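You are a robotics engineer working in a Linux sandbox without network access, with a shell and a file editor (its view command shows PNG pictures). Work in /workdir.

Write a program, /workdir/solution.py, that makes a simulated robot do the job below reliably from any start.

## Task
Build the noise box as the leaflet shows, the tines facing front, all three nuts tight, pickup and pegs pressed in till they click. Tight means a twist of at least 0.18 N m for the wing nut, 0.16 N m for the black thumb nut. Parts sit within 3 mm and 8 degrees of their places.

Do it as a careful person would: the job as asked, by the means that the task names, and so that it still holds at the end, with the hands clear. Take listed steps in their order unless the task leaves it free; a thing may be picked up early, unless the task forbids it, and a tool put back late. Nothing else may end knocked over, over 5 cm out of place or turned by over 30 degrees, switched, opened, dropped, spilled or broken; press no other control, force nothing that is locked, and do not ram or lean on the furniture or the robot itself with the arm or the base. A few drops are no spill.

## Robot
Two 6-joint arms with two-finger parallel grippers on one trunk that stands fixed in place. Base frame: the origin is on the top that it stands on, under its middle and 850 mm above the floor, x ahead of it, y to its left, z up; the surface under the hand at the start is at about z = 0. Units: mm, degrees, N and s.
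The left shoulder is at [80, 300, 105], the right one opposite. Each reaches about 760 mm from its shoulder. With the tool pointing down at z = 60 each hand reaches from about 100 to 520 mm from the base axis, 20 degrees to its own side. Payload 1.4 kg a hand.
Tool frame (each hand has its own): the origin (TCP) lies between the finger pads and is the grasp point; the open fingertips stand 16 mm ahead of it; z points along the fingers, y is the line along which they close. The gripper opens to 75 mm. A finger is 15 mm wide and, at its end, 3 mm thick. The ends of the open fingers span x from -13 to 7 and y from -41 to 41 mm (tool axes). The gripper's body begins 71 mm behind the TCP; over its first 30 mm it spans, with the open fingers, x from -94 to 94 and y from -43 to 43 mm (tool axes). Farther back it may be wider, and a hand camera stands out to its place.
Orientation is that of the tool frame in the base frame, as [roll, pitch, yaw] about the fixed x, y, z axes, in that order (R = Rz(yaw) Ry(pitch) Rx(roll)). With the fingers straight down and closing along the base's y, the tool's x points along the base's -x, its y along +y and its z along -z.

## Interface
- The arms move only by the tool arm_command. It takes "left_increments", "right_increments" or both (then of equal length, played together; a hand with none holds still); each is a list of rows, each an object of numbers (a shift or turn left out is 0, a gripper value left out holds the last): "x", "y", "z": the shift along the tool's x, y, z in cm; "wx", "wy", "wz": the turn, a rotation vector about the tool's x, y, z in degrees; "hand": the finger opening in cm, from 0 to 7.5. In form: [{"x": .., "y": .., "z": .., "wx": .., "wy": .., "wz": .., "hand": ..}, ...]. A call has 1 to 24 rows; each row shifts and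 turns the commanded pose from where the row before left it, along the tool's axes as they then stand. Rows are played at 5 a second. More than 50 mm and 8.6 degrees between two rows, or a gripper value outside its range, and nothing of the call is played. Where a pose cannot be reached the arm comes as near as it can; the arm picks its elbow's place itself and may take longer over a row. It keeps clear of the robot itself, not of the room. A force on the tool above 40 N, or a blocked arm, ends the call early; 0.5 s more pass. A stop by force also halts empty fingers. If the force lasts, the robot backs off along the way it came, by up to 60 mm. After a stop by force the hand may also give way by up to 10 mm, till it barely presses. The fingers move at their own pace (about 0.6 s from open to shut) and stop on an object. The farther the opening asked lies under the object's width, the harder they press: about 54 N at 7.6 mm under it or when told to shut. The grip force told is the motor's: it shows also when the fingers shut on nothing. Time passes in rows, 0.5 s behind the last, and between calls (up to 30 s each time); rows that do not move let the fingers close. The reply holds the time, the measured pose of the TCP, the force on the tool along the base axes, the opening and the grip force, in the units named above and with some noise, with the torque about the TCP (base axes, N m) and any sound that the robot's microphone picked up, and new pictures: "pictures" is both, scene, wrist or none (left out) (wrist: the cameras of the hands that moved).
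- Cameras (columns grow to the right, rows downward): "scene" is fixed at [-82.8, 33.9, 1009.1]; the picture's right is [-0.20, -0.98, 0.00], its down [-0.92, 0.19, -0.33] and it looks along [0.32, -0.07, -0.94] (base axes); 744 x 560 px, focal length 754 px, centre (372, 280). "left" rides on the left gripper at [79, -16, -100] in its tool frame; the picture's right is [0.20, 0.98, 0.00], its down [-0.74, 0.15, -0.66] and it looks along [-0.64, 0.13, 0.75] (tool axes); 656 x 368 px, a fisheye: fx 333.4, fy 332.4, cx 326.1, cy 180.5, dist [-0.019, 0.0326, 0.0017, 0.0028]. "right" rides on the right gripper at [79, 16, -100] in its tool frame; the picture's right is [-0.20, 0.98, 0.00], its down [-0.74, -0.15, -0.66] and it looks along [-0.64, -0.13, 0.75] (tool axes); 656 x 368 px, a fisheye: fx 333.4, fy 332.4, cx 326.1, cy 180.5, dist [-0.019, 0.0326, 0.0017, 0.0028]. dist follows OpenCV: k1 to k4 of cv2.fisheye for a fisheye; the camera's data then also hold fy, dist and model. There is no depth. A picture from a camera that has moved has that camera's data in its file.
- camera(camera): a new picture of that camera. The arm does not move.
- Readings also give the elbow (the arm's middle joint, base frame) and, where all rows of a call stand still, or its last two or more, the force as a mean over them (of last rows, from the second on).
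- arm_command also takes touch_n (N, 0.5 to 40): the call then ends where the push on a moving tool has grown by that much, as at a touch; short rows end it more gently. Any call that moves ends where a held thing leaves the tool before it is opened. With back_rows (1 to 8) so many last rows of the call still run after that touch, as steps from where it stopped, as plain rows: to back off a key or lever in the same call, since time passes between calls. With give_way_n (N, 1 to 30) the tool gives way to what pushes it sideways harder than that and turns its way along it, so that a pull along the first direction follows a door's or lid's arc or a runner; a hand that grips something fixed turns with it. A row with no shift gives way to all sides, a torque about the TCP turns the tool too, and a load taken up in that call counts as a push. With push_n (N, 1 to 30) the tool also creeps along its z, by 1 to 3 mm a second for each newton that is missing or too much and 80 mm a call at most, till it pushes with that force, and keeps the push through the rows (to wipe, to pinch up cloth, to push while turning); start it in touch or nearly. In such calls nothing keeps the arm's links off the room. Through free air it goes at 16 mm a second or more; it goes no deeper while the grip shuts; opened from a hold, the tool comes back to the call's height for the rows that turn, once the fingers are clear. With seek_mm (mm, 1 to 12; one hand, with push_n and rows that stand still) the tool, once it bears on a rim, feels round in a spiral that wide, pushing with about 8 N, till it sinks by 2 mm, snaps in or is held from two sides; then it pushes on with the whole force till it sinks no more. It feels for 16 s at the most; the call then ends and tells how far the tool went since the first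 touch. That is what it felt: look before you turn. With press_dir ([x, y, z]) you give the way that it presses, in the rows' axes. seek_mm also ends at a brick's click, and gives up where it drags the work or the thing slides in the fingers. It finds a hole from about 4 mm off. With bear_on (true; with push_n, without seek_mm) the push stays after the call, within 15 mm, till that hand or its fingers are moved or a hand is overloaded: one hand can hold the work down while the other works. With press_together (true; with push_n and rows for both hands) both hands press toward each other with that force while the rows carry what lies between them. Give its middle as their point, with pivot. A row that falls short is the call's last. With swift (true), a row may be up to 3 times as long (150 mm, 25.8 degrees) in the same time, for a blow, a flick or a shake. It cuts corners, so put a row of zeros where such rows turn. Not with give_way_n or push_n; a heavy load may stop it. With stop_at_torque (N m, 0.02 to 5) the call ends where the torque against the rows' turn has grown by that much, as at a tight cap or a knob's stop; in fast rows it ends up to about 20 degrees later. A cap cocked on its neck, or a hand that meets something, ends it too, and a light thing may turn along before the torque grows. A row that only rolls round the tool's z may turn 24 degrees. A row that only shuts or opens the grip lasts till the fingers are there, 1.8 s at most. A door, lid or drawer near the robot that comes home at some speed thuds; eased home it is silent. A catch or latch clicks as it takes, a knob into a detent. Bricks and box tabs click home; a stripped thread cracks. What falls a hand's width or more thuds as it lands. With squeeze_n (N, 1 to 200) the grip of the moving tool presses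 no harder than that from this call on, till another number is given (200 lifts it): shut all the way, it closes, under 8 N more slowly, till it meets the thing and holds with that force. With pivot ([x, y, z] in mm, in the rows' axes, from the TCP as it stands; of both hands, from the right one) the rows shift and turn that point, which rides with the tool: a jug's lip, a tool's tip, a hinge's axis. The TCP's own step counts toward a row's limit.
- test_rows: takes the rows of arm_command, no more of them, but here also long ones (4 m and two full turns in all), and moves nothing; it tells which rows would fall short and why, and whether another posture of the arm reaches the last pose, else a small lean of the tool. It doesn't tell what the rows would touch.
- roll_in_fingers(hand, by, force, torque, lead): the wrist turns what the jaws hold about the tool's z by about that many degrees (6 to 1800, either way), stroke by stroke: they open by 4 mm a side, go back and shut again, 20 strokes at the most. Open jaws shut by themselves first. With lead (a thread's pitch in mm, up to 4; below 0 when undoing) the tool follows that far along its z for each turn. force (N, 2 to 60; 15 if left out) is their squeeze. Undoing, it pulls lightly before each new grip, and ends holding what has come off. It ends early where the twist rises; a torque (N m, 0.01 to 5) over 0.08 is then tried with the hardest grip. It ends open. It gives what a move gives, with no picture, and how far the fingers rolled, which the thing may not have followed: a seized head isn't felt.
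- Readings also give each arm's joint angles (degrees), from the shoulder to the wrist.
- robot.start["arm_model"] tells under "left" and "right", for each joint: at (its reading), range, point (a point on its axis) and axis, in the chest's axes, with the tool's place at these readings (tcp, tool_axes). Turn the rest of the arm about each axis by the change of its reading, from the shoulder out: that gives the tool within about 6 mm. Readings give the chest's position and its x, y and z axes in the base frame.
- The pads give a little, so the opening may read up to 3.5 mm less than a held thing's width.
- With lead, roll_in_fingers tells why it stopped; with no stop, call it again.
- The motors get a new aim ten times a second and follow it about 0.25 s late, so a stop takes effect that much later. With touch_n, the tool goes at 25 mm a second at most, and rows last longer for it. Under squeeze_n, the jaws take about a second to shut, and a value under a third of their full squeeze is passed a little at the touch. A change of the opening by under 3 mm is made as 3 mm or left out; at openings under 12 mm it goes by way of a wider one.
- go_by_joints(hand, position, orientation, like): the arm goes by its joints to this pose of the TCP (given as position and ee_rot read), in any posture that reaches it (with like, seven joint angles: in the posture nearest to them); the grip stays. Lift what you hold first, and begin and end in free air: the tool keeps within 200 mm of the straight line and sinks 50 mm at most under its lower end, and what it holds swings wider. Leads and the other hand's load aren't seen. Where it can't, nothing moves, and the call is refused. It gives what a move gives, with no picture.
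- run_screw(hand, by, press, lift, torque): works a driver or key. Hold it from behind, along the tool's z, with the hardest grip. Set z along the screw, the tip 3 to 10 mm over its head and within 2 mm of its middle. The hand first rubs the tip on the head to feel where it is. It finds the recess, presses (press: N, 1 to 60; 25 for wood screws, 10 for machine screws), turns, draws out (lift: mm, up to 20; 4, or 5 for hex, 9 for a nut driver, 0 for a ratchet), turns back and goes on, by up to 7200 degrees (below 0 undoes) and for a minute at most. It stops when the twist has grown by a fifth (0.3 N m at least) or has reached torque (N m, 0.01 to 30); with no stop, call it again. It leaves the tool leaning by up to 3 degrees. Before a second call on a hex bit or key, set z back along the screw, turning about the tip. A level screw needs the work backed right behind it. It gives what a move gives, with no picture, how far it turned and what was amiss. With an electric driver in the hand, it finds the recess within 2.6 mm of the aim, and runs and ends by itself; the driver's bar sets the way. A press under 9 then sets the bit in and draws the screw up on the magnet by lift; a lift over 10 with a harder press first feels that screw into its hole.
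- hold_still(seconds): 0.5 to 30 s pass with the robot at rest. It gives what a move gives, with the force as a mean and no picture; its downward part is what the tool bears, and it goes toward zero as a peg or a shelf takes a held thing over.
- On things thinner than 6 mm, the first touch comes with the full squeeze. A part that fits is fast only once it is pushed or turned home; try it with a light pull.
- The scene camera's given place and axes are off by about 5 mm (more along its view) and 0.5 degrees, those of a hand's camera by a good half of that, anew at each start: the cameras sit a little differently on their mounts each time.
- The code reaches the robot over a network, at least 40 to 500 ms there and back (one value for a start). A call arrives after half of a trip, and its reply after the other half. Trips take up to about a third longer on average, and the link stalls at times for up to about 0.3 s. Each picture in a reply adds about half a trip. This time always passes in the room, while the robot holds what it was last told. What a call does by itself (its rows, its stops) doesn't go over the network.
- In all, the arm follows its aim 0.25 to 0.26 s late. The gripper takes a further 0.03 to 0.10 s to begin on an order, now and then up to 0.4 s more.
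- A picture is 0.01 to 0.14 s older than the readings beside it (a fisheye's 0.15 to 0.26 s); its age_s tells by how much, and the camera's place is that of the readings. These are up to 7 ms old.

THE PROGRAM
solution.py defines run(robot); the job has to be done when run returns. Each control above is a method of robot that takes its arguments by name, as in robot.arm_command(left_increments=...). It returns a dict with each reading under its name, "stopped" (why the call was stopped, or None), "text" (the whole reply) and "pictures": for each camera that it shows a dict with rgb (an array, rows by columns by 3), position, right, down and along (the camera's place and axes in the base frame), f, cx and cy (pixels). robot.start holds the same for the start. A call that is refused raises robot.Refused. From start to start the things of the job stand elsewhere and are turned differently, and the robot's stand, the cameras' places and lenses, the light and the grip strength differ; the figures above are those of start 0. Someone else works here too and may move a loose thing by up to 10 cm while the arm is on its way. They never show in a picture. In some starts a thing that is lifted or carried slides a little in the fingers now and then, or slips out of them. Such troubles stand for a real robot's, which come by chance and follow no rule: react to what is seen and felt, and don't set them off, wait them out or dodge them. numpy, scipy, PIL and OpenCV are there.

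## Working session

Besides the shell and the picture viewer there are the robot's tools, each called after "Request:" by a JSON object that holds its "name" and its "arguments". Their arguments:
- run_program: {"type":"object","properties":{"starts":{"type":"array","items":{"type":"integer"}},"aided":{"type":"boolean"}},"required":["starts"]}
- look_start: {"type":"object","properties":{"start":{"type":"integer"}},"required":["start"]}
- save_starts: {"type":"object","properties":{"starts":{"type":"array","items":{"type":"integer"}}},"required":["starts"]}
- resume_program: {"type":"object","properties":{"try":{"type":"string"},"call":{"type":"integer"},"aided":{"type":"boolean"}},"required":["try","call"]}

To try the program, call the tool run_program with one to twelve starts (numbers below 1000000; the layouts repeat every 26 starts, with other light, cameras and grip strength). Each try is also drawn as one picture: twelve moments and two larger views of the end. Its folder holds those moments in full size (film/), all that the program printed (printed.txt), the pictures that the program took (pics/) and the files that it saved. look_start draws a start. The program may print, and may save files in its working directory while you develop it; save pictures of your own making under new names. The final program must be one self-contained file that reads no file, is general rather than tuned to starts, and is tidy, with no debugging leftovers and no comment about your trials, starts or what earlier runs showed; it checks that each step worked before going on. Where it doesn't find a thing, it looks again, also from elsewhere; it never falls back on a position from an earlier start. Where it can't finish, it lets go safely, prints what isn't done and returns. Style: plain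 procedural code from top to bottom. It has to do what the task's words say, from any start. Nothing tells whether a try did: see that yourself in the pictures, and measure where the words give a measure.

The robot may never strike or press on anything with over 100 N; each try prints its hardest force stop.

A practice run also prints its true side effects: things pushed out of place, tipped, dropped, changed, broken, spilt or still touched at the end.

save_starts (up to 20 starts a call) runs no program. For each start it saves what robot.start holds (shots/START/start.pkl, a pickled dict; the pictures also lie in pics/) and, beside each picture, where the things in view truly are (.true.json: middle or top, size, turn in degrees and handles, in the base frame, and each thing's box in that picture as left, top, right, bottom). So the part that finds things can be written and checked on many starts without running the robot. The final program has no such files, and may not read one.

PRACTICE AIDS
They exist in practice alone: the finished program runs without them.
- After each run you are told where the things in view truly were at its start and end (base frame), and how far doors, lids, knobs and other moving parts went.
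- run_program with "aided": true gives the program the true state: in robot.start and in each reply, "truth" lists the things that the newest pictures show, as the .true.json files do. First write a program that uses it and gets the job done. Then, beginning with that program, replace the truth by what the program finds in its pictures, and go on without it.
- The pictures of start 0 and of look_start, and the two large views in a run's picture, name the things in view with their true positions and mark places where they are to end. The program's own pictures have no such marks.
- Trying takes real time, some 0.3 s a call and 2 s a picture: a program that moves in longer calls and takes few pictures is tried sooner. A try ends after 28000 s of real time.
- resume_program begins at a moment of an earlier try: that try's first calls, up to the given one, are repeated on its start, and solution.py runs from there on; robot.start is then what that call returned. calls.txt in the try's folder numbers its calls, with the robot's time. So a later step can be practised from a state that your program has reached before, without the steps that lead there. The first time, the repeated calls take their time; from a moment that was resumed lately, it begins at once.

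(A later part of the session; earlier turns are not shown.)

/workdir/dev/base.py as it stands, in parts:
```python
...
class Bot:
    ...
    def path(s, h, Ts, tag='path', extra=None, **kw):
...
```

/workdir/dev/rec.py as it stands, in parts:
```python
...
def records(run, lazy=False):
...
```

```bash
cd /workdir; cat dev/tru.py dev/show.py dev/rec.py dev/sub.py dev/build.py; wc -l runs/018*/log.txt; head -60 runs/018_start6/log.txt
```

```text
from lib import *
import lib, pickle, json
np.set_printoptions(precision=2, suppress=True, linewidth=200)
TN = {'walnut bridge': 'bridge', 'tine comb': 'comb', 'orange pickup': 'pickup', 'long black sleeve': 'black sleeve', 'short white sleeve': 'white sleeve', 'black thumb nut': 'thumb nut', 'large bell': 'large bell', 'small bell': 'small bell',
      'red tone peg': 'red peg', 'yellow tone peg': 'yellow peg', 'green tone peg': 'green peg', 'blue tone peg': 'blue peg', 'short spring peg': 'short spring', 'long spring peg': 'long spring'}
HOLE = {'red peg': 0, 'green peg': 1, 'blue peg': 2, 'short spring': 3, 'long spring': 4, 'yellow peg': 5}
def true_things(truth):
    out = {}; wings = []
    for t in truth:
        T = pose(rz(t['yaw']), t['centre'][:2] + [t['foot_top_z'][0]])
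        if t['name'] == 'noise box body': out['box'] = shift(0, 0, BOX_TOP) @ T
        elif t['name'] == 'wing nut': wings.append(T)
        elif t['name'] == 'wooden peg rack': pass
        elif t['name'] in TN: out[TN[t['name']]] = T @ shift(0, 24, 0) if t['name'] == 'tine comb' else T
    for n, T in zip(('left wing nut', 'right wing nut'), sorted(wings, key=lambda T: -T[1, 3])): out[n] = T
    return out
def add_stand(out):
    have = [n for n in HOLE if n in out]
    A = np.array([STAND_HOLES[HOLE[n]][:2] for n in have], float); B = np.array([out[n][:2, 3] for n in have]); a, b = A - A.mean(0), B - B.mean(0)
    yaw = np.degrees(np.arctan2((a[:, 0] * b[:, 1] - a[:, 1] * b[:, 0]).sum(), (a * b).sum())); R = rz(yaw)
    S = pose(R, np.r_[B.mean(0) - R[:2, :2] @ A.mean(0), 0]); out['stand'] = S
    err = max(length(place(S, STAND_HOLES[HOLE[n]])[:2] - out[n][:2, 3]) for n in have)
    for n in HOLE: out.setdefault(n, S @ shift(*STAND_HOLES[HOLE[n]]))
    return err
def shot(s):
    d = pickle.load(open(f'/workdir/shots/{s}/start.pkl', 'rb')); tr = []
    for c in ('scene', 'left', 'right'):
        for t in json.load(open(f'/workdir/shots/{s}/pics/000_{c}.true.json'))['things']:
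            if not any(u['name'] == t['name'] and u['centre'] == t['centre'] for u in tr): tr.append(t)
    return d, true_things(tr)
class Fake:
    def __init__(s, d): s.start = d
def find_leaflet(d):
    p = prepare(d['pictures']['scene']); C = inverse(given_pose(p))
    X, sc = scan(p, SHAPES['leaflet'], [C @ pose(rz(-90 + t), (x, y, 0)) for t in (-3, 0, 3) for x in (450, 520) for y in (-140, -70, 0, 70, 140)], 40)
    return inverse(C) @ X, sc
"""show.py run cols size  n[:name] ...  -> crops of the fits made after call n"""
import sys, pickle, glob, cv2, numpy as np
from sheet import sheet
def fits(run):
    run = glob.glob(f'/workdir/runs/{run}*')[0]; f = open(run + '/fits.pkl', 'rb'); out = []
    files = {c: sorted(glob.glob(f'{run}/pics/*_{c}.png'), key=lambda x: int(x.split('/')[-1].split('_')[0])) for c in ('left', 'right', 'scene')}
    while True:
        try: d = pickle.load(f)
        except Exception: return out
        if d['cam'] and d['k'] < len(files[d['cam']]): d['file'] = files[d['cam']][d['k']]; out.append(d)
def tile(ds, size, dots=True, margin=14, gamma=.75, whole=False):
    im = cv2.imread(ds[0]['file']); im = (255 * (im / 255.) ** gamma).astype(np.uint8); uv = ds[-1]['pixels']
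    if whole or not len(uv): k = size / im.shape[1]; o = np.zeros(2); out = (size, int(im.shape[0] * k))
    else: c = (uv.min(0) + uv.max(0)) / 2; r = int(np.ptp(uv, axis=0).max() / 2 + margin); o = np.round(c - r); k = size / (2 * r); out = (size, size)
    im = cv2.warpAffine(im, np.array([[k, 0, (0.5 - o[0]) * k - .5], [0, k, (0.5 - o[1]) * k - .5]]), out, flags=cv2.INTER_CUBIC)
    for d in ds if dots else []:
        for u, r in zip(d['pixels'], d['residual'] if d['residual'] is not None else np.full(len(d['pixels']), 9)):
            cv2.circle(im, tuple(np.round(((u - o + .5) * k - .5) * 8).astype(int).tolist()), 8, (0, 255, 0) if abs(r) < 1 else (0, 0, 255), -1, cv2.LINE_AA, 3)
    cv2.putText(im, f"{ds[-1]['n']} {ds[-1]['name']} {ds[-1]['share']:.2f}", (3, 14), 0, .45, (0, 255, 255), 1); return im
if __name__ == '__main__':
    F = fits(sys.argv[1]); ims = []
    for a in sys.argv[4:]:
        whole, dots = 'w' in a, 'r' not in a; n = int(a.strip('wr')); ds = [d for d in F if d['n'] == n]
        if ds: ims.append(tile(ds, int(sys.argv[3]), dots, whole=whole))
        else: print('no fit at', n)
    sheet(ims, int(sys.argv[2]))
import pickle, glob, cv2, numpy as np, time
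class Rec:
    """records every call; notes added with .mark()"""
    def __init__(s, robot):
        s.robot = robot; s.start = robot.start; s.Refused = robot.Refused; s.f = open('rec.pkl', 'wb'); s.n = 0; s.put('start', {}, robot.start)
    def put(s, name, kw, r):
        d = {k: v for k, v in r.items() if k != 'pictures'}
        d['pictures'] = {c: {k: v for k, v in p.items() if k != 'rgb'} for c, p in (r.get('pictures') or {}).items()}
        pickle.dump((name, kw, d), s.f); s.f.flush()
    def mark(s, tag, **kw): pickle.dump(('mark', dict(kw, tag=tag), {'pictures': {}}), s.f); s.f.flush()
    def __getattr__(s, name):
        def call(**kw):
            try: r = getattr(s.robot, name)(**kw)
            except s.Refused as e:
                print('REFUSED', name, e); pickle.dump((name, kw, {'refused': str(e), 'pictures': {}}), s.f); s.f.flush(); raise
            s.n += 1; s.put(name, kw, r)
            if r.get('stopped') or 'out of reach' in r.get('text', ''): print('  !! call', s.n, name, r.get('stopped'), [l for l in r['text'].split('\n') if 'reach' in l][:1])
            return r
        return call
def records(run, lazy=False):
    run = glob.glob(f'/workdir/runs/{run}*')[0]; out = []; f = open(run + '/rec.pkl', 'rb')
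    files = {c: sorted(glob.glob(f'{run}/pics/*_{c}.png'), key=lambda x: int(x.split('/')[-1].split('_')[0])) for c in ('left', 'right', 'scene')}
    while True:
        try: name, kw, d = pickle.load(f)
        except Exception: break
        for c, p in d['pictures'].items(): p['file'] = files[c].pop(0) if files[c] else None
        out.append((name, kw, d))
    return out
def full(d):
    d = dict(d); d['pictures'] = {c: dict(p, rgb=cv2.imread(p['file'])[:, :, ::-1].copy()) for c, p in d['pictures'].items()}
    return d
class End(BaseException): pass
class Replay:
    class Refused(Exception): pass
    def __init__(s, run):
        s.R = [r for r in records(run) if r[0] != 'mark']; s.start = full(s.R[0][2]); s.n = 0
    def mark(s, *a, **k): pass
    def __getattr__(s, name):
        def call(**kw):
            s.n += 1
            if s.n >= len(s.R) or s.R[s.n][0] != name: raise End(f'{s.n} wanted {name}')
            if 'refused' in s.R[s.n][2]: raise s.Refused(s.R[s.n][2]['refused'])
            return full(s.R[s.n][2])
        return call
def sub(f, *pairs):
    s = open(f).read()
    for a, b in zip(pairs[::2], pairs[1::2]):
        assert a in s, (f, a); s = s.replace(a, b)
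    open(f, 'w').write(s)
def swap(f, name, text):
    """replace a whole top-level function"""
    import re
    s = open(f).read(); m = re.search(rf'^def {name}\(.*?(?=^\S|\Z)', s, re.S | re.M); assert m, name
    end = re.search(r'^\S', s[m.start() + 4:][s[m.start() + 4:].index('\n'):], re.M)
    stop = m.start() + 4 + s[m.start() + 4:].index('\n') + end.start() if end else len(s)
    open(f, 'w').write(s[:m.start()] + (text.strip('\n') + '\n\n\n' if text.strip() else '') + s[stop:])
import glob
src = ''.join(open(f).read() for f in sorted(glob.glob('/workdir/src/[a-z]_*.py')))
open('/workdir/dev/lib.py', 'w').write(src)
  319 runs/018_start13/log.txt
  128 runs/018_start17/log.txt
  484 runs/018_start3/log.txt
  388 runs/018_start6/log.txt
 1319 total
[3 6s]  travel left True [-1.1 0.2 0.0 0.7 -0.5 -0.4]
[5 8s]   see box True 0.86 149 [2.7 -0.1 -3.5 0.2 0.1 0.5] grow -0.05
[7 10s]   see box True 0.88 153 [0.2 -0.1 -0.3 0.0 -0.1 -0.0] grow -0.02
[8 14s]  travel left True [-2.2 0.3 -0.2 -0.1 0.6 0.0]
[10 15s]   see box True 0.83 220 [-0.5 -0.3 1.0 -0.1 0.1 0.0] grow 0.04
[11 20s]  travel left True [-1.3 4.4 -1.5 1.2 0.2 -0.1]
[12 20s]   see box True 0.91 266 [-0.2 -0.1 -0.4 -0.0 -0.1 -0.1] grow -0.02
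[13 24s]  travel left True [2.7 -1.1 1.9 -0.8 -0.6 0.1]
[14 24s]   see box True 0.89 356 [0.1 -0.5 -0.4 0.0 -0.0 -0.1] grow 0.05
[15 29s]  travel left True [2.4 -0.3 -3.4 -0.5 0.5 -0.1]
[16 33s]  travel right True [-2.3 -4.8 0.4 -1.0 -0.3 0.5]
[18 35s]   see box True 0.78 158 [-8.0 4.8 -11.9 2.8 1.7 -0.5] grow -0.02
[20 37s]   see box True 0.80 162 [-0.4 0.4 -1.0 0.0 0.3 0.2] grow -0.01
[21 41s]  travel right True [0.2 -2.2 1.5 -0.2 -0.5 -0.2]
[23 43s]   see box True 0.77 234 [0.3 -1.2 1.6 -0.0 0.6 0.2] grow -0.03
[24 48s]  travel right True [2.9 1.5 -2.2 -0.3 -0.6 -0.1]
[25 48s]   see box True 0.90 239 [-0.8 0.3 -0.1 0.1 0.3 -0.0] grow 0.00
[26 52s]  travel right True [-2.2 -0.6 6.9 0.6 -0.5 0.1]
[27 52s]   see box True 0.91 314 [-0.7 -1.3 -0.6 0.0 0.2 0.2] grow -0.04
[28 57s]  travel right True [2.8 3.9 -0.8 0.9 0.2 -0.1]
[28 57s] STATE 28 before bridge
[28 57s] PLAN bridge ('right', [9.5, 11.6, 8.0, 180.0, 180.0])
[29 63s]  travel right True [-0.9 1.0 -1.8 -0.1 0.7 0.2]
[30 63s]   see box True 0.92 229 [-1.3 -1.9 -5.6 -0.4 -0.6 0.0] grow -0.05
[30 63s]   see bridge True 0.52 84 [-1.5 -0.4 0.2 0.1 0.0 1.4] grow -0.37
[32 66s]   see box True 0.89 206 [-0.5 -0.4 0.1 0.1 0.0 -0.1] grow 0.00
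[32 66s]   see bridge False 0.43 98 [-0.2 0.1 0.1 0.2 0.0 0.1] grow -0.47
[33 69s]  glide True [0.0 -1.9 -6.4 -0.1 0.1 -0.4]
[34 69s]   see box True 0.91 247 [-0.1 -0.2 -0.7 0.0 0.0 -0.0] grow -0.00
[34 69s]   see bridge False 0.38 90 [-0.2 0.2 0.1 0.1 0.0 0.1] grow -0.37
[44 90s]  settle False 10 [-0.8 -0.2 -8.7 0.5 -0.5 0.2]
[45 90s]   see box True 0.87 201 [-0.2 0.5 0.1 0.0 0.1 -0.1] grow 0.00
[45 90s]   see bridge False 0.38 88 [0.6 0.4 0.1 0.1 0.0 0.0] grow -0.31
[55 112s]  settle False 10 [-1.0 -0.0 -8.4 0.1 -0.6 0.1]
[57 114s]   see box True 0.90 317 [0.7 -0.1 -0.6 0.1 0.0 0.1] grow -0.03
[58 117s]  glide True [0.1 -0.0 3.8 0.1 -0.9 -0.0]
[59 117s]   load False 0.06 11 [-0.1 0.1 0.0 0.1 -0.1 0.0] rel seat [356.5 188.2 -24.6 -2.3 -0.1 -0.3] open 0.0 F [2.0 0.3 -0.4]
[60 123s]  travel right True [2.8 0.5 -4.0 -0.8 -0.2 -0.9]
[61 123s]   see box True 0.98 271 [2.3 0.2 -1.2 -0.2 -0.1 -0.4] grow -0.06
[61 123s]   load False 0.15 28 [-0.0 0.0 0.0 0.0 -0.1 -0.0] rel seat [-0.9 -1.8 44.7 -0.1 1.1 1.0] open 0.0 F [-0.3 -1.9 -0.5]
[65 131s]  settle True 4 [0.4 -0.4 0.6 0.8 -0.1 -0.0]
[66 131s]   see box True 0.99 288 [-0.1 -1.0 0.4 -0.0 0.2 0.1] grow -0.05
[66 131s]   load False 0.16 29 [0.0 0.0 -0.0 0.0 0.0 0.0] rel seat [-0.3 0.5 30.4 -0.0 -0.9 -0.0] open 0.0 F [0.4 1.9 0.7]
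[76 149s]  settle False 10 [-0.6 -0.9 0.0 0.9 -0.1 0.2]
[77 149s]   see box True 0.99 290 [0.5 -0.7 -0.2 -0.0 0.0 0.1] grow -0.08
[77 149s]   load False 0.15 27 [0.1 -0.0 -0.0 0.0 0.1 0.0] rel seat [-1.3 1.2 29.7 -0.0 -0.8 -0.2] open 0.0 F [-0.2 -0.3 -0.5]
[79 153s]  settle True 2 [0.2 0.3 -0.7 1.1 -0.4 -0.1]
[80 153s]   see box True 1.00 286 [-0.3 0.1 -0.3 0.1 0.2 0.0] grow -0.12
[80 153s]   load False 0.13 23 [0.0 -0.0 -0.0 -0.0 0.1 0.0] rel seat [0.5 -0.2 29.7 -0.4 -1.2 0.1] open 0.0 F [-0.6 0.4 -0.1]
[82 158s]  settle False 2 [-0.5 -1.0 1.4 0.2 -0.0 -0.1]
[83 158s]   see box True 0.99 291 [0.7 -0.5 -0.2 -0.1 -0.0 0.0] grow -0.07
[83 158s]   load False 0.16 30 [-0.0 0.0 0.0 0.0 -0.0 0.0] rel seat [-1.6 0.9 23.4 0.1 -0.1 0.1] open 0.0 F [-0.7 -1.9 -1.6]
[85 163s]  settle False 2 [-0.6 -1.2 3.8 0.6 -0.2 0.1]
[86 163s]   see box True 0.99 295 [0.2 -0.1 0.3 0.0 0.1 -0.0] grow -0.06
[86 163s]   load False 0.07 13 [0.1 0.0 -0.0 -0.0 0.1 0.0] rel seat [-1.3 0.6 17.4 -0.2 -0.6 -0.0] open 0.0 F [0.8 0.9 0.6]
[87 166s]  glide True [0.2 1.1 6.3 0.8 -0.3 0.2]
[88 166s]   see box True 0.96 349 [0.7 0.1 0.1 -0.0 0.2 -0.1] grow 0.02
[88 166s]   load False 0.00 0 [0.0 0.0 0.0 0.0 0.0 0.0] rel seat [0.9 -0.5 -9.5 -0.3 -0.9 -0.1] open 0.0 F [0.2 -0.2 0.3]
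[90 168s]   see box True 0.90 342 [-0.2 0.0 0.2 0.0 0.1 0.0] grow -0.00
[90 168s]   mounted bridge False 0.12 15 rel seat [0.0 0.0 -9.5 0.0 0.0 -0.1]
```

```bash
cd /workdir; grep -n "SOUND\|press\|STOP" runs/018_start13/log.txt | cut -c1-400 | head -30; echo; grep -n "STOP" runs/018_start3/log.txt | head
```

```text
181:[226 600s] STOP stopped in row 14 (left hand): the torque grew by the amount asked; the commanded pose is now the measured one
186:[236 623s] STOP stopped in row 3 (left hand): the torque grew by the amount asked; the commanded pose is now the measured one
267:[377 1063s] STOP stopped in row 17 (right hand): the torque grew by the amount asked; the commanded pose is now the measured one
272:[387 1087s] STOP stopped in row 3 (right hand): the torque grew by the amount asked; the commanded pose is now the measured one
316:[434 1176s]  press 10 False F [0.5 1.0 10.8] z [-0.3 0.7 0.6] 1.0]]
317:[435 1179s] SOUND heard: snap
318:[435 1179s]  press 18 False F [0.4 -0.4 18.6] z [-0.6 0.1 -0.2] 1.0]] | heard: snap
319:[436 1182s]  press 26 False F [-0.6 -1.4 27.7] z [-0.4 0.0 -1.2] 1.0]]

230:[356 826s] STOP stopped in row 7 (left hand): the torque grew by the amount asked; the commanded pose is now the measured one
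294:[453 1025s] STOP stopped in row 15 (right hand): the held thing left the tool; the commanded pose is now the measured one
307:[511 1142s] STOP stopped in row 4 (right hand): the held thing left the tool; the commanded pose is now the measured one
```

```bash
cd /workdir; cat dev/sheet.py; python3 dev/show.py 018_start6 3 440 30w 32w 34w 30 32 34 45 45r 59w; sed -n 1,70p runs/018_start17/log.txt | sed -n 22,70p
```

```text
import sys, cv2, numpy as np
def sheet(files, cols=3, out='/workdir/v/a.png', scale=1, crop=None, rot=False):
    ims = []
    for f in files:
        im = cv2.imread(f) if isinstance(f, str) else f
        if crop: im = im[crop[1]:crop[3], crop[0]:crop[2]]
        if rot: im = im[::-1, ::-1]
        im = cv2.resize(im, None, fx=scale, fy=scale, interpolation=cv2.INTER_CUBIC if scale >= 1 else cv2.INTER_AREA)
        if isinstance(f, str): cv2.putText(im, f.split('/')[-1][:-4], (3, 14), 0, .5, (0, 255, 255), 1)
        ims.append(im)
    H = max(i.shape[0] for i in ims); W = max(i.shape[1] for i in ims)
    ims = [np.pad(i, ((0, H - i.shape[0]), (0, W - i.shape[1]), (0, 0))) for i in ims]
    while len(ims) % cols: ims.append(ims[0] * 0)
    cv2.imwrite(out, np.vstack([np.hstack(ims[i:i + cols]) for i in range(0, len(ims), cols)]))
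if __name__ == '__main__':
    sheet(sys.argv[3:], int(sys.argv[1]), scale=float(sys.argv[2]))
[28 58s] PLAN bridge ('right', [13.0, 8.6, 16.0, 0.0, 180.0])
[30 65s]  travel right True [-0.7 -0.8 0.7 0.1 -0.1 -0.3]
[31 65s]   see bridge False 0.39 74 [0.2 -0.4 -0.5 -0.2 -0.0 -1.2] grow -0.13
[31 65s] FAILED the bridge is not seen
[32 65s] PLAN bridge ('right', [13.0, 8.6, 16.0, 0.0, 180.0])
[33 68s]  travel right True [-0.8 -0.9 0.6 0.1 -0.0 -0.3]
[34 68s]   see bridge True 0.47 80 [-1.7 -0.0 -1.0 -0.3 0.0 -1.1] grow -0.13
[36 72s]   see bridge True 0.45 105 [3.4 -0.4 -4.7 -1.3 -0.2 0.0] grow -0.58
[37 74s]  glide True [1.3 2.4 -9.2 0.2 -0.3 -0.1]
[38 74s]   see bridge True 0.45 103 [1.5 0.2 -3.1 -1.0 -0.3 0.0] grow -0.41
[48 98s]  settle False 10 [0.8 1.6 -11.1 0.0 0.4 -0.0]
[49 98s]   see bridge True 0.45 105 [0.6 1.3 -2.3 -0.7 -0.2 0.1] grow -0.35
[59 120s]  settle False 10 [0.3 1.4 -12.1 -0.2 -0.8 0.1]
[62 124s]  glide True [-0.9 0.0 -0.7 -0.0 -0.3 -0.0]
[63 124s]   load False 0.04 9 [-0.2 0.0 -0.1 -0.0 -0.3 -0.0] rel seat [-308.7 -264.9 -20.2 0.4 -0.9 -148.0] open 0.0 F [0.2 0.2 -0.9]
[65 133s]  travel right True [-1.0 2.9 -1.8 -0.0 0.5 1.0]
[66 133s]   see box True 0.93 245 [-0.4 -0.2 -0.6 -0.1 -0.3 0.0] grow 0.02
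[66 133s]   load False 0.16 32 [0.0 0.0 0.0 -0.0 0.0 -0.1] rel seat [-3.2 -3.6 42.1 -0.5 -0.3 -1.3] open 0.0 F [-1.2 -1.0 -1.1]
[68 138s]  settle True 2 [-0.1 -0.4 0.8 0.3 -1.0 -0.1]
[69 138s]   see box True 0.94 265 [-0.6 0.1 -0.0 0.0 -0.1 -0.1] grow -0.02
[69 138s]   load False 0.07 15 [-0.0 0.0 -0.0 0.0 -0.0 0.0] rel seat [-0.0 0.3 30.7 0.9 0.6 0.2] open 0.0 F [0.2 -0.4 -0.1]
[71 142s]  settle True 2 [0.2 0.1 -0.0 0.6 -1.0 -0.2]
[72 142s]   see box True 0.95 274 [-0.2 0.2 0.2 0.1 -0.1 -0.1] grow -0.02
[72 142s]   load False 0.14 29 [-0.1 0.0 -0.0 0.0 -0.1 0.0] rel seat [-0.2 0.4 29.5 0.9 0.8 0.2] open 0.0 F [0.3 0.2 0.2]
[75 148s]  settle True 3 [-0.2 -0.4 -0.6 0.5 -0.9 -0.2]
[76 148s]   see box True 0.94 267 [-0.1 -0.0 0.1 0.0 -0.1 -0.1] grow 0.01
[76 148s]   load False 0.11 22 [-0.0 -0.0 -0.0 -0.0 0.0 0.0] rel seat [0.4 -0.1 29.6 0.8 0.7 0.2] open 0.0 F [-0.6 0.1 0.0]
[78 151s]  settle False 2 [0.2 -0.2 -2.0 0.9 -1.1 -0.2]
[79 151s]   see box True 0.94 272 [-0.1 -0.3 -0.2 0.0 -0.1 -0.1] grow 0.00
[79 151s]   load False 0.15 30 [-0.0 0.0 -0.0 0.0 -0.0 -0.0] rel seat [0.1 0.1 26.6 0.8 1.1 0.3] open 0.0 F [0.5 1.1 0.3]
[81 156s]  settle False 2 [-0.1 -1.6 -0.5 -0.7 -0.5 0.3]
[82 156s]   see box True 0.92 280 [-0.0 0.2 0.2 0.1 -0.1 0.0] grow 0.02
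[82 156s]   load False 0.14 29 [0.1 0.1 0.0 0.0 0.1 -0.0] rel seat [1.6 0.5 21.9 0.8 -0.5 -0.3] open 0.0 F [-0.1 0.3 0.3]
[83 160s]  glide True [-0.2 -0.0 -0.0 -0.1 -0.2 0.3]
[84 160s]   see box True 0.94 349 [-0.1 0.4 -0.1 0.1 0.0 0.0] grow -0.05
[84 160s]   load False 0.14 16 [-0.0 -0.0 0.0 -0.0 0.0 -0.0] rel seat [0.0 0.3 -2.9 0.3 -0.1 -0.3] open 0.0 F [0.6 -0.3 -0.2]
[86 162s]   see box True 0.89 345 [-0.1 -0.0 -0.1 0.1 0.0 -0.0] grow -0.00
[86 162s]   mounted bridge False 0.25 44 rel seat [0.0 0.0 -2.9 0.0 0.0 179.7]
[88 165s]   see box True 0.92 280 [-0.3 -1.3 0.1 -0.0 0.0 0.1] grow -0.02
[88 165s]   mounted bridge False 0.17 16 rel seat [0.0 0.0 -2.9 0.0 0.0 179.7]
[88 165s] STATE 88 before comb
[88 165s] PLAN comb ('left', [10.7, 9.0, 0.0, 0.0, 0.0])
[89 170s]  travel right True [2.0 0.2 -0.2 -0.1 0.5 0.2]
[91 178s]  travel left True [-0.8 3.3 -2.8 1.6 0.4 0.1]
[92 178s]   see box True 0.94 425 [-1.7 -0.5 -4.0 -0.1 -0.0 0.1] grow -0.01
[92 178s]   see comb True 0.71 429 [-0.1 -0.8 -0.1 0.0 0.1 -0.9] grow 0.02
[94 181s]   see box True 0.92 363 [0.5 -0.1 -0.4 0.1 -0.2 -0.0] grow -0.03
[94 181s]   see comb True 0.70 502 [0.1 0.1 0.3 0.1 0.1 -0.0] grow 0.07
[95 184s]  glide True [-0.1 2.5 -3.7 0.5 0.5 0.1]
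```

View /workdir/v/a.png

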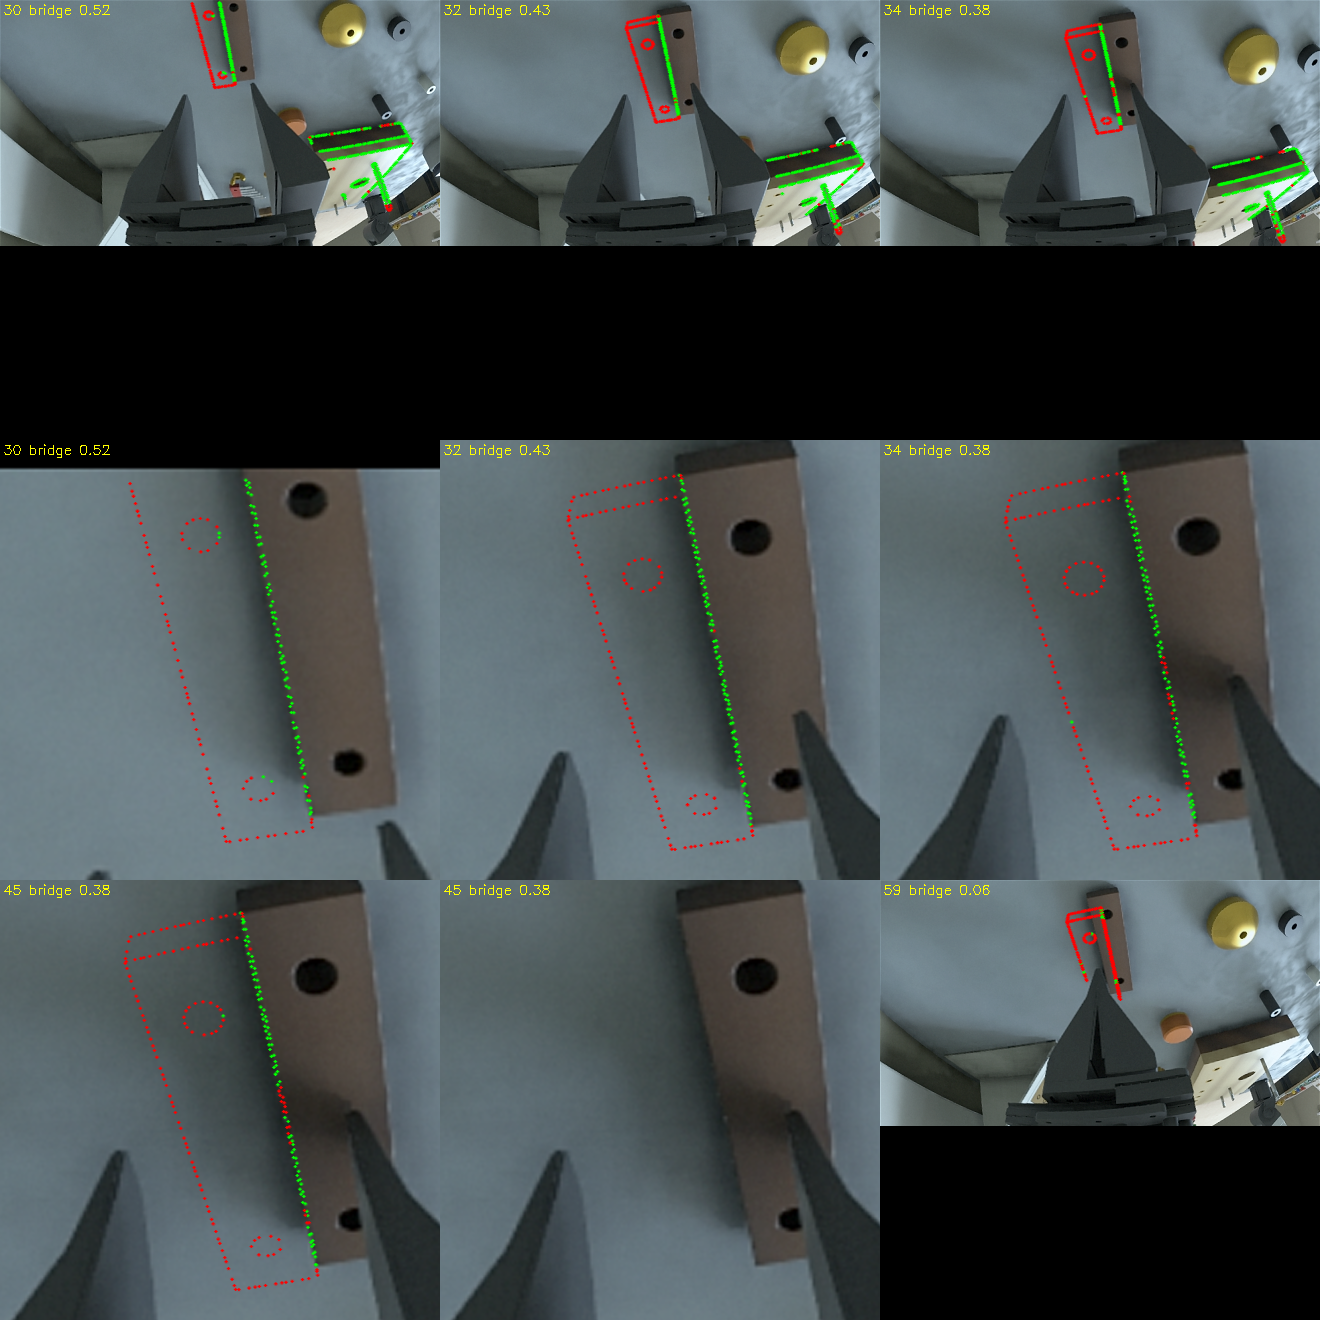

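```bash
cd /workdir; python3 dev/show.py 018_start17 3 400 31 36 49; sed -n 95,128p runs/018_start17/log.txt | cut -c1-170; grep -n "STATE\|PLAN\|turned\|STOP" runs/018_start3/log.txt | cut -c1-150 | head -70
```

```text
[121 224s]  settle False 2 [0.2 -0.2 -4.6 -0.1 -0.7 -0.0]
[122 224s]   see box True 0.83 372 [-0.1 -0.2 -0.3 -0.0 0.0 -0.0] grow -0.09
[122 224s]   load True 0.56 435 [0.1 0.0 0.0 0.0 -0.2 0.0] rel seat [-0.1 -0.1 16.2 -0.7 -0.4 0.0] open 50.1 F [-1.4 1.3 0.1]
[124 229s]  settle True 2 [0.1 0.3 0.2 1.1 -0.3 -0.4]
[125 229s]   see box True 0.83 368 [0.2 -0.2 -0.0 -0.1 0.0 -0.1] grow -0.04
[125 229s]   load True 0.55 424 [0.0 -0.0 -0.0 -0.0 -0.1 0.0] rel seat [0.2 0.0 21.3 -0.0 -1.2 0.4] open 50.1 F [-0.1 0.2 -0.7]
[127 233s]  settle True 2 [-0.1 0.1 -0.2 0.7 -0.5 -0.1]
[128 233s]   see box True 0.81 363 [-0.0 -0.1 0.1 -0.0 0.0 0.0] grow -0.01
[128 233s]   load True 0.57 443 [0.1 -0.0 0.0 -0.0 -0.1 -0.1] rel seat [0.1 0.1 19.6 -0.3 -1.0 0.0] open 50.1 F [-0.1 0.2 -1.1]
[128 233s]  settle True 0 [-0.1 0.2 -0.6 0.9 -0.6 -0.0]
[129 233s]   see box True 0.81 361 [0.0 -0.0 0.1 0.0 0.0 0.0] grow -0.00
[129 233s]   load True 0.56 429 [0.0 -0.0 -0.0 -0.0 0.0 -0.0] rel seat [0.1 0.2 19.6 -0.3 -1.0 0.0] open 50.1 F [-0.1 0.2 -1.1]
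[131 238s]  settle False 2 [-0.1 -0.1 -1.8 0.2 -0.9 0.2]
[132 238s]   see box True 0.87 387 [0.0 -0.0 -0.0 0.0 -0.1 -0.1] grow -0.00
[132 238s]   load True 0.55 424 [0.0 -0.0 -0.0 -0.0 -0.1 -0.0] rel seat [-0.1 0.0 16.3 -0.9 -0.4 -0.2] open 50.1 F [-0.6 0.5 -1.3]
[134 243s]  settle False 2 [-0.3 0.6 -4.7 -0.0 -1.1 0.0]
[135 243s]   see box True 0.88 394 [0.4 0.3 0.0 0.0 -0.1 -0.1] grow -0.09
[135 243s]   load True 0.56 435 [0.0 0.0 0.1 0.0 -0.2 -0.0] rel seat [0.2 0.2 16.2 -1.0 -0.5 -0.0] open 50.1 F [0.6 -0.2 0.6]
[136 245s]  settle True 1 [-0.3 0.2 -1.1 0.6 0.2 -0.0]
[137 245s]   see box True 0.79 332 [-1.5 1.1 -0.1 -0.0 0.0 0.3] grow 0.02
[137 245s]   load True 0.54 417 [0.0 0.0 0.0 0.0 -0.1 0.1] rel seat [1.3 -0.3 22.7 0.3 -0.8 -0.1] open 50.1 F [0.7 0.1 -1.4]
[140 252s]  settle True 3 [0.0 0.1 0.9 -0.1 -0.0 -0.1]
[141 252s]   see box True 0.88 386 [-0.3 0.0 0.3 -0.1 -0.1 0.0] grow -0.08
[141 252s]   load True 0.58 443 [-0.0 -0.0 0.1 -0.0 -0.5 -0.1] rel seat [0.2 -0.0 18.5 -0.1 -0.3 0.0] open 50.1 F [-1.1 -0.9 -1.4]
[141 252s]  settle True 0 [0.1 0.2 0.5 0.3 -0.2 -0.0]
[142 252s]   see box True 0.87 385 [-0.1 -0.0 0.2 -0.1 -0.1 -0.0] grow -0.08
[142 252s]   load True 0.57 442 [0.0 0.0 0.0 -0.0 -0.2 -0.0] rel seat [0.3 -0.0 18.5 -0.1 -0.5 -0.0] open 50.1 F [-1.1 -0.9 -1.4]
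[144 256s]  settle False 2 [0.0 0.2 -1.6 -0.1 -0.5 0.0]
[145 256s]   see box True 0.89 397 [0.1 0.0 -0.0 0.0 -0.2 -0.1] grow -0.06
[145 256s]   load True 0.55 423 [0.1 0.0 0.1 -0.0 -0.6 -0.0] rel seat [0.2 -0.0 16.3 -0.5 -0.6 -0.0] open 50.1 F [0.2 -0.1 -1.5]
[147 261s]  settle False 2 [-0.1 0.6 -4.6 0.1 -0.8 -0.1]
[148 261s]   see box True 0.89 397 [0.3 0.4 -0.0 -0.0 -0.0 0.1] grow -0.10
[148 261s]   load True 0.56 429 [0.0 0.0 0.1 -0.0 -0.4 0.0] rel seat [0.4 0.1 16.2 -0.8 -0.7 0.1] open 50.1 F [-0.6 -1.1 1.9]
[148 261s] FAILED the comb does not go on
21:[28 52s] STATE 28 before bridge
22:[28 52s] PLAN bridge ('right', [8.5, 11.1, 8.0, 180.0, 180.0])
63:[66 105s] STATE 66 before comb
64:[66 105s] PLAN comb ('left', [8.2, 8.9, 0.0, 0.0, 0.0])
136:[131 196s] STATE 131 before left wing nut
137:[131 196s] PLAN left wing nut ('left', [9.3, 7.5, 8.0, 0.0, 150.0])
166:[163 253s]  turned left 197 False 2 Tz -0.03 box [237.9 -1.6 -99.4]
170:[171 285s]  turned left 197 False 2 Tz -0.02 box [236.5 -2.2 -98.9]
174:[179 312s]  turned left 179 False 2 Tz 0.01 box [235.9 -1.9 -98.8]
178:[187 340s]  turned left 179 False 2 Tz -0.02 box [235.8 -1.7 -98.9]
182:[195 366s]  turned left 179 False 2 Tz -0.01 box [235.6 -2.1 -98.9]
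186:[203 395s]  turned left 179 False 2 Tz -0.01 box [235.4 -2.1 -98.9]
190:[211 424s]  turned left 179 False 2 Tz 0.02 box [235.6 -1.9 -98.9]
194:[220 452s]  turned left 185 False 2 Tz 0.05 box [236.1 -1.8 -98.9]
198:[228 480s]  turned left 179 False 2 Tz 0.04 box [236.1 -1.7 -98.8]
202:[238 512s]  turned left 179 False 2 Tz 0.05 box [236.4 -1.7 -98.8]
206:[255 557s]  turned left 179 False 2 Tz 0.01 box [236.1 -1.6 -98.8]
210:[272 603s]  turned left 179 False 2 Tz 0.0 box [236.3 -2.2 -98.9]
214:[289 648s]  turned left 179 False 2 Tz 0.04 box [236.3 -2.0 -98.9]
218:[306 694s]  turned left 179 False 2 Tz 0.05 box [236.6 -1.6 -98.8]
222:[323 741s]  turned left 185 False 2 Tz 0.01 box [236.1 -1.7 -98.7]
226:[340 786s]  turned left 179 False 2 Tz 0.03 box [236.0 -1.6 -98.6]
230:[356 826s] STOP stopped in row 7 (left hand): the torque grew by the amount asked; the commanded pose is now the measured one
231:[358 828s]  turned left 16 True 3 Tz 0.69 box [236.3 -1.6 -98.9]
236:[362 832s] STATE 362 before right wing nut
237:[362 832s] PLAN right wing nut ('right', [8.8, 7.5, 0.0, 0.0, 255.0])
282:[406 906s]  turned right 197 False 2 Tz 0.03 box [236.1 -1.5 -98.9]
286:[420 943s]  turned right 192 False 2 Tz 0.03 box [236.1 -1.5 -98.9]
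290:[437 988s]  turned right 180 False 2 Tz 0.01 box [236.1 -1.5 -98.9]
294:[453 1025s] STOP stopped in row 15 (right hand): the held thing left the tool; the commanded pose is now the measured one
295:[472 1048s]  turned right 176 False 20 Tz 0.04 box [236.1 -1.5 -98.9]
299:[489 1088s]  turned right 180 False 2 Tz -0.01 box [236.1 -1.5 -98.9]
303:[503 1123s]  turned right 180 False 2 Tz 0.0 box [236.1 -1.5 -98.9]
307:[511 1142s] STOP stopped in row 4 (right hand): the held thing left the tool; the commanded pose is now the measured one
308:[540 1177s]  turned right 181 False 30 Tz 0.06 box [236.1 -1.5 -98.9]
312:[549 1204s]  turned right 179 False 2 Tz 0.02 box [236.1 -1.5 -98.9]
316:[557 1230s]  turned right 185 False 2 Tz 0.02 box [236.1 -1.5 -98.9]
320:[566 1257s]  turned right 179 False 2 Tz 0.0 box [236.1 -1.5 -98.9]
324:[575 1284s]  turned right 179 False 2 Tz 0.0 box [236.1 -1.5 -98.9]
328:[586 1314s]  turned right 180 False 2 Tz -0.01 box [236.1 -1.5 -98.9]
332:[598 1348s]  turned right 180 False 2 Tz -0.01 box [236.1 -1.5 -98.9]
336:[613 1391s]  turned right 180 False 2 Tz -0.01 box [236.1 -1.5 -98.9]
340:[630 1442s]  turned right 180 False 2 Tz 0.02 box [236.1 -1.5 -98.9]
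344:[647 1494s]  turned right 180 False 2 Tz 0.01 box [236.1 -1.5 -98.9]
348:[664 1546s]  turned right 180 False 2 Tz 0.02 box [236.1 -1.5 -98.9]
352:[681 1597s]  turned right 180 False 2 Tz -0.01 box [236.1 -1.5 -98.9]
356:[698 1649s]  turned right 180 False 2 Tz 0.03 box [236.1 -1.5 -98.9]
360:[715 1700s]  turned right 180 False 2 Tz 0.03 box [236.1 -1.5 -98.9]
364:[732 1752s]  turned right 180 False 2 Tz -0.01 box [236.1 -1.5 -98.9]
368:[749 1804s]  turned right 180 False 2 Tz 0.03 box [236.1 -1.5 -98.9]
372:[766 1855s]  turned right 180 False 2 Tz -0.02 box [236.1 -1.5 -98.9]
376:[783 1907s]  turned right 180 False 2 Tz -0.02 box [236.1 -1.5 -98.9]
380:[800 1959s]  turned right 180 False 2 Tz 0.03 box [236.1 -1.5 -98.9]
384:[817 2010s]  turned right 180 False 2 Tz 0.0 box [236.1 -1.5 -98.9]
388:[834 2062s]  turned right 180 False 2 Tz 0.05 box [236.1 -1.5 -98.9]
392:[851 2115s]  turned right 180 False 2 Tz 0.01 box [236.1 -1.5 -98.9]
396:[868 2168s]  turned right 186 False 2 Tz -0.01 box [236.1 -1.5 -98.9]
400:[885 2220s]  turned right 180 False 2 Tz -0.01 box [236.1 -1.5 -98.9]
404:[902 2273s]  turned right 174 False 2 Tz 0.0 box [236.1 -1.5 -98.9]
408:[919 2327s]  turned right 186 False 2 Tz 0.06 box [236.1 -1.5 -98.9]
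412:[936 2379s]  turned right 174 False 2 Tz -0.04 box [236.1 -1.5 -98.9]
416:[953 2435s]  turned right 186 False 2 Tz 0.04 box [236.1 -1.5 -98.9]
420:[970 2489s]  turned right 180 False 2 Tz 0.04 box [236.1 -1.5 -98.9]
424:[987 2543s]  turned right 180 False 2 Tz 0.0 box [236.1 -1.5 -98.9]
428:[1004 2599s]  turned right 180 False 2 Tz 0.0 box [236.1 -1.5 -98.9]
432:[1021 2654s]  turned right 180 False 2 Tz 0.0 box [236.1 -1.5 -98.9]
436:[1038 2710s]  turned right 180 False 2 Tz 0.01 box [236.1 -1.5 -98.9]
440:[1055 2766s]  turned right 180 False 2 Tz 0.0 box [236.1 -1.5 -98.9]
444:[1072 2822s]  turned right 180 False 2 Tz 0.02 box [236.1 -1.5 -98.9]
448:[1089 2878s]  turned right 180 False 2 Tz 0.04 box [236.1 -1.5 -98.9]
```

View /workdir/v/a.png

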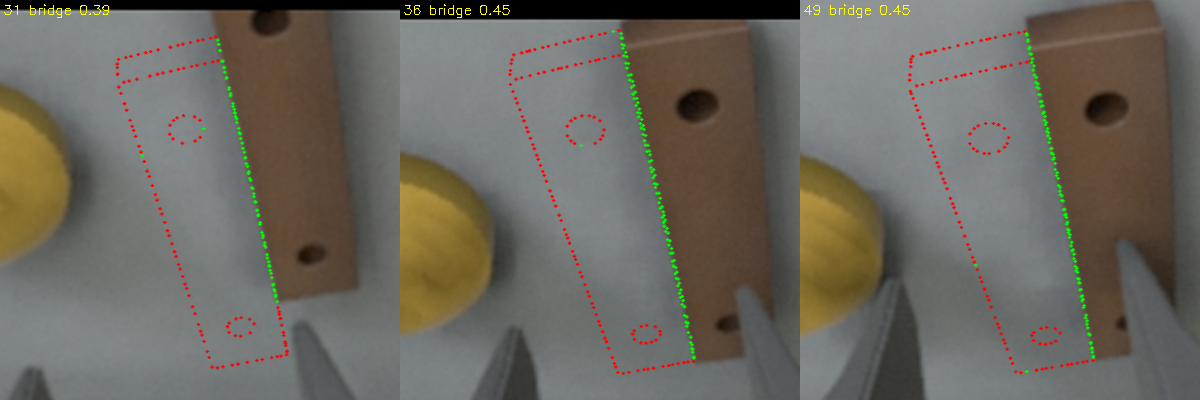

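```bash
cd /workdir; ls runs/018_start17; grep -h "load" runs/018_start13/log.txt | sed -n '8,16p' | cut -c1-150; grep -h "load" runs/018_start3/log.txt | sed -n '8,26p' | cut -c1-150; python3 - <<'E'
import sys; sys.path.insert(0,'dev')
from rec import records
for s in (6,17,3,13):
    R=records(f'018_start{s}')
    last={}
    for i,(n,k,d) in enumerate(R):
        for t in d.get('truth') or []:
            if t['name'] in ('walnut bridge','tine comb') and i<100:
                key=(t['name']); v=(tuple(t['centre']),t['yaw'])
                if last.get(key)!=v: print(s,i,key,v); last[key]=v
E
```

```text
calls.txt
film
film.png
fits.pkl
log.txt
pics
printed.txt
rec.pkl
solution.py
state28.pkl
state88.pkl
[61 128s]   load True 0.91 133 [-0.1 -0.0 -0.0 -0.0 0.2 -0.0] rel seat [0.0 0.0 1.0 -0.2 0.4 -0.1] open 18.9 F [0.7 1.6 2.7]
[79 165s]   load True 0.83 654 [0.1 -0.1 0.1 -0.0 -0.2 0.0] rel seat [-41.0 182.4 -37.9 -1.3 0.3 -15.5] open 55.0 F [0.8 0.1 -1.1]
[81 171s]   load True 0.85 670 [-0.1 0.0 -0.0 0.1 0.2 0.0] rel seat [-0.9 -2.4 26.6 -1.0 0.1 -0.5] open 55.0 F [-0.9 -0.4 -1.2]
[84 176s]   load True 0.86 675 [0.0 -0.0 0.0 -0.0 -0.0 -0.0] rel seat [0.3 0.2 20.6 -1.1 0.8 0.1] open 55.0 F [0.0 -1.1 -1.2]
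[86 179s]   load True 0.86 677 [0.0 -0.0 -0.0 -0.0 -0.0 -0.0] rel seat [0.1 0.2 19.4 -1.2 1.0 0.2] open 55.0 F [-0.3 -0.4 -0.2]
[87 179s]   load True 0.86 677 [-0.0 -0.0 0.0 0.0 -0.0 -0.0] rel seat [0.1 0.2 19.4 -1.2 1.0 0.2] open 55.0 F [-0.3 -0.4 -0.2]
[90 185s]   load True 0.86 672 [0.0 -0.0 -0.0 0.0 0.0 -0.0] rel seat [-0.2 -0.1 13.2 -0.6 0.0 0.2] open 55.0 F [-0.4 0.4 -1.2]
[93 190s]   load True 0.85 669 [-0.0 0.0 -0.0 -0.0 -0.0 0.0] rel seat [-0.2 -0.2 10.8 -0.9 0.4 -0.2] open 55.0 F [-0.6 0.7 -1.7]
[95 194s]   load True 0.88 630 [0.0 -0.0 -0.0 -0.1 -0.2 -0.0] rel seat [-0.2 -0.3 -0.6 -0.4 -0.4 0.4] open 55.0 F [0.3 -0.7 1.3]
[62 100s]   load True 0.97 100 [-0.0 0.1 0.0 -0.1 -0.0 0.0] rel seat [0.2 0.8 0.1 -0.3 0.2 0.1] open 19.0 F [-1.0 0.5 0.7]
[79 127s]   load True 0.92 686 [0.3 -0.1 -0.3 0.0 -0.0 -0.2] rel seat [-87.8 183.3 -40.1 -1.1 0.7 26.9] open 55.2 F [2.0 -1.5 -1.1]
[81 132s]   load True 0.88 658 [-0.0 0.0 0.0 -0.0 0.1 -0.0] rel seat [-0.4 -0.0 25.6 -0.6 0.2 -0.6] open 55.2 F [-0.2 0.0 -2.1]
[83 134s]   load True 0.89 662 [-0.0 -0.0 0.0 0.0 0.0 0.0] rel seat [0.3 0.3 21.1 -1.0 0.6 0.1] open 55.2 F [0.7 0.5 -0.1]
[86 137s]   load True 0.88 655 [0.0 -0.0 0.0 0.0 -0.0 0.0] rel seat [0.2 -0.1 19.6 -1.1 0.8 0.2] open 55.2 F [0.4 0.2 -0.7]
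[87 137s]   load True 0.88 660 [-0.0 -0.0 0.0 0.0 0.0 0.0] rel seat [0.2 -0.0 19.7 -1.1 0.8 0.2] open 55.2 F [0.4 0.2 -0.7]
[90 142s]   load True 0.88 663 [0.2 0.0 0.3 0.1 -1.8 -0.0] rel seat [-6.2 -5.1 17.1 -1.4 -0.4 0.2] open 55.2 F [0.3 -0.8 1.5]
[93 146s]   load True 0.89 672 [0.2 -0.0 0.3 0.0 -1.7 0.0] rel seat [-6.2 -3.7 17.2 0.3 -0.4 0.1] open 55.2 F [-0.6 0.6 1.3]
[95 148s]   load True 0.89 676 [0.0 -0.0 0.0 -0.0 -0.1 -0.0] rel seat [1.5 -0.6 20.7 -0.2 -0.6 -0.0] open 55.2 F [0.5 -0.2 -1.3]
[100 155s]   load True 0.89 675 [0.0 -0.0 0.0 0.0 -0.3 -0.0] rel seat [0.6 -0.0 19.3 -0.0 -0.3 0.1] open 55.2 F [-0.1 0.2 -0.7]
[104 161s]   load True 0.89 676 [0.0 0.0 0.0 -0.0 -0.3 -0.0] rel seat [0.2 0.3 18.5 0.0 -0.3 0.5] open 55.2 F [0.0 0.8 -1.4]
[107 165s]   load True 0.90 684 [0.0 -0.0 0.0 -0.0 -0.2 -0.0] rel seat [0.5 0.1 17.9 -0.2 -0.4 0.2] open 55.2 F [-0.2 0.9 -0.4]
[110 169s]   load True 0.90 682 [0.1 -0.0 0.1 -0.1 -0.9 -0.0] rel seat [0.9 0.3 17.8 -1.0 -0.3 -0.3] open 55.2 F [-0.1 0.5 1.4]
[112 171s]   load True 0.91 691 [0.0 -0.0 0.0 -0.1 -0.1 -0.0] rel seat [1.1 0.2 20.1 -0.6 -0.6 -0.1] open 55.2 F [-0.1 -0.2 -0.9]
[115 175s]   load True 0.90 684 [0.1 -0.0 0.1 -0.0 -0.6 0.0] rel seat [1.0 0.1 19.4 -0.6 -0.9 0.4] open 55.2 F [-0.6 0.2 -2.2]
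[119 181s]   load True 0.87 660 [0.0 -0.0 0.0 -0.0 -0.1 -0.0] rel seat [0.6 0.2 19.5 -0.3 -0.2 -0.4] open 55.2 F [-0.9 0.6 -1.0]
[122 184s]   load True 0.87 661 [-0.0 -0.0 -0.0 -0.0 -0.0 0.0] rel seat [0.4 -0.0 15.4 -0.6 0.5 0.2] open 55.2 F [-0.7 -0.1 -0.8]
[125 188s]   load True 0.88 668 [-0.0 -0.0 -0.0 -0.0 0.0 -0.0] rel seat [0.3 -0.3 12.4 -1.0 1.0 -0.1] open 55.2 F [0.1 -0.7 -0.2]
[127 191s]   load True 0.89 613 [-0.0 -0.0 0.0 -0.0 -0.2 0.0] rel seat [0.3 -0.5 -0.3 -0.2 -0.3 -0.0] open 55.2 F [-0.3 -0.3 2.3]
6 0 walnut bridge ((431.0, -280.0, 5.0), -90.0)
6 0 tine comb ((449.0, 58.0, 5.0), -89.0)
6 56 walnut bridge ((435.0, -280.0, 5.0), -91.0)
6 96 tine comb ((441.0, 124.0, 5.0), -88.0)
17 0 walnut bridge ((386.0, -333.0, 5.0), -76.0)
17 0 tine comb ((398.0, 61.0, 5.0), -97.0)
17 43 walnut bridge ((387.0, -333.0, 5.0), -76.0)
17 56 walnut bridge ((388.0, -333.0, 5.0), -76.0)
17 59 walnut bridge ((383.0, -335.0, 5.0), -76.0)
17 99 tine comb ((396.0, 62.0, 5.0), -99.0)
3 0 walnut bridge ((408.0, -264.0, 5.0), -112.0)
3 0 tine comb ((404.0, 125.0, 5.0), -71.0)
3 40 walnut bridge ((409.0, -264.0, 25.0), -112.0)
3 42 walnut bridge ((304.0, 33.0, 182.0), -99.0)
3 43 walnut bridge ((229.0, 71.0, 90.0), -97.0)
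3 45 walnut bridge ((229.0, 70.0, 76.0), -98.0)
3 46 walnut bridge ((230.0, 73.0, 79.0), -99.0)
3 48 walnut bridge ((229.0, 71.0, 78.0), -98.0)
3 49 walnut bridge ((229.0, 72.0, 78.0), -98.0)
3 50 walnut bridge ((230.0, 73.0, 78.0), -98.0)
3 55 walnut bridge ((229.0, 73.0, 75.0), -98.0)
3 56 walnut bridge ((229.0, 72.0, 71.0), -98.0)
3 58 walnut bridge ((230.0, 72.0, 71.0), -98.0)
3 59 walnut bridge ((229.0, 72.0, 70.0), -98.0)
3 61 walnut bridge ((230.0, 72.0, 48.0), -98.0)
3 78 tine comb ((401.0, 126.0, 18.0), -71.0)
3 80 tine comb ((205.0, 73.0, 84.0), -98.0)
3 82 tine comb ((205.0, 72.0, 79.0), -98.0)
3 84 tine comb ((205.0, 72.0, 78.0), -98.0)
3 88 tine comb ((201.0, 80.0, 76.0), -98.0)
3 91 tine comb ((202.0, 79.0, 75.0), -98.0)
3 94 tine comb ((204.0, 72.0, 78.0), -98.0)
3 96 tine comb ((204.0, 72.0, 75.0), -98.0)
3 97 tine comb ((205.0, 72.0, 76.0), -98.0)
13 0 walnut bridge ((452.0, -285.0, 5.0), -84.0)
13 0 tine comb ((367.0, 68.0, 5.0), -113.0)
13 40 walnut bridge ((451.0, -285.0, 5.0), -83.0)
13 42 walnut bridge ((451.0, -285.0, 24.0), -83.0)
13 44 walnut bridge ((342.0, -54.0, 85.0), 11.0)
13 45 walnut bridge ((201.0, 45.0, 80.0), 81.0)
13 48 walnut bridge ((201.0, 45.0, 76.0), 82.0)
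13 49 walnut bridge ((202.0, 45.0, 76.0), 82.0)
13 50 walnut bridge ((202.0, 45.0, 77.0), 82.0)
13 52 walnut bridge ((201.0, 45.0, 77.0), 82.0)
13 54 walnut bridge ((201.0, 46.0, 67.0), 82.0)
13 55 walnut bridge ((201.0, 46.0, 71.0), 82.0)
13 57 walnut bridge ((201.0, 46.0, 70.0), 82.0)
13 58 walnut bridge ((201.0, 46.0, 68.0), 82.0)
13 60 walnut bridge ((201.0, 46.0, 48.0), 82.0)
13 76 tine comb ((367.0, 68.0, 5.0), -114.0)
13 78 tine comb ((365.0, 70.0, 20.0), -114.0)
13 80 tine comb ((175.0, 50.0, 85.0), -99.0)
13 82 tine comb ((176.0, 50.0, 79.0), -98.0)
13 83 tine comb ((177.0, 48.0, 79.0), -98.0)
13 85 tine comb ((177.0, 48.0, 78.0), -98.0)
13 88 tine comb ((177.0, 49.0, 70.0), -98.0)
13 89 tine comb ((177.0, 49.0, 71.0), -98.0)
13 92 tine comb ((177.0, 49.0, 69.0), -98.0)
13 94 tine comb ((177.0, 49.0, 58.0), -98.0)
```

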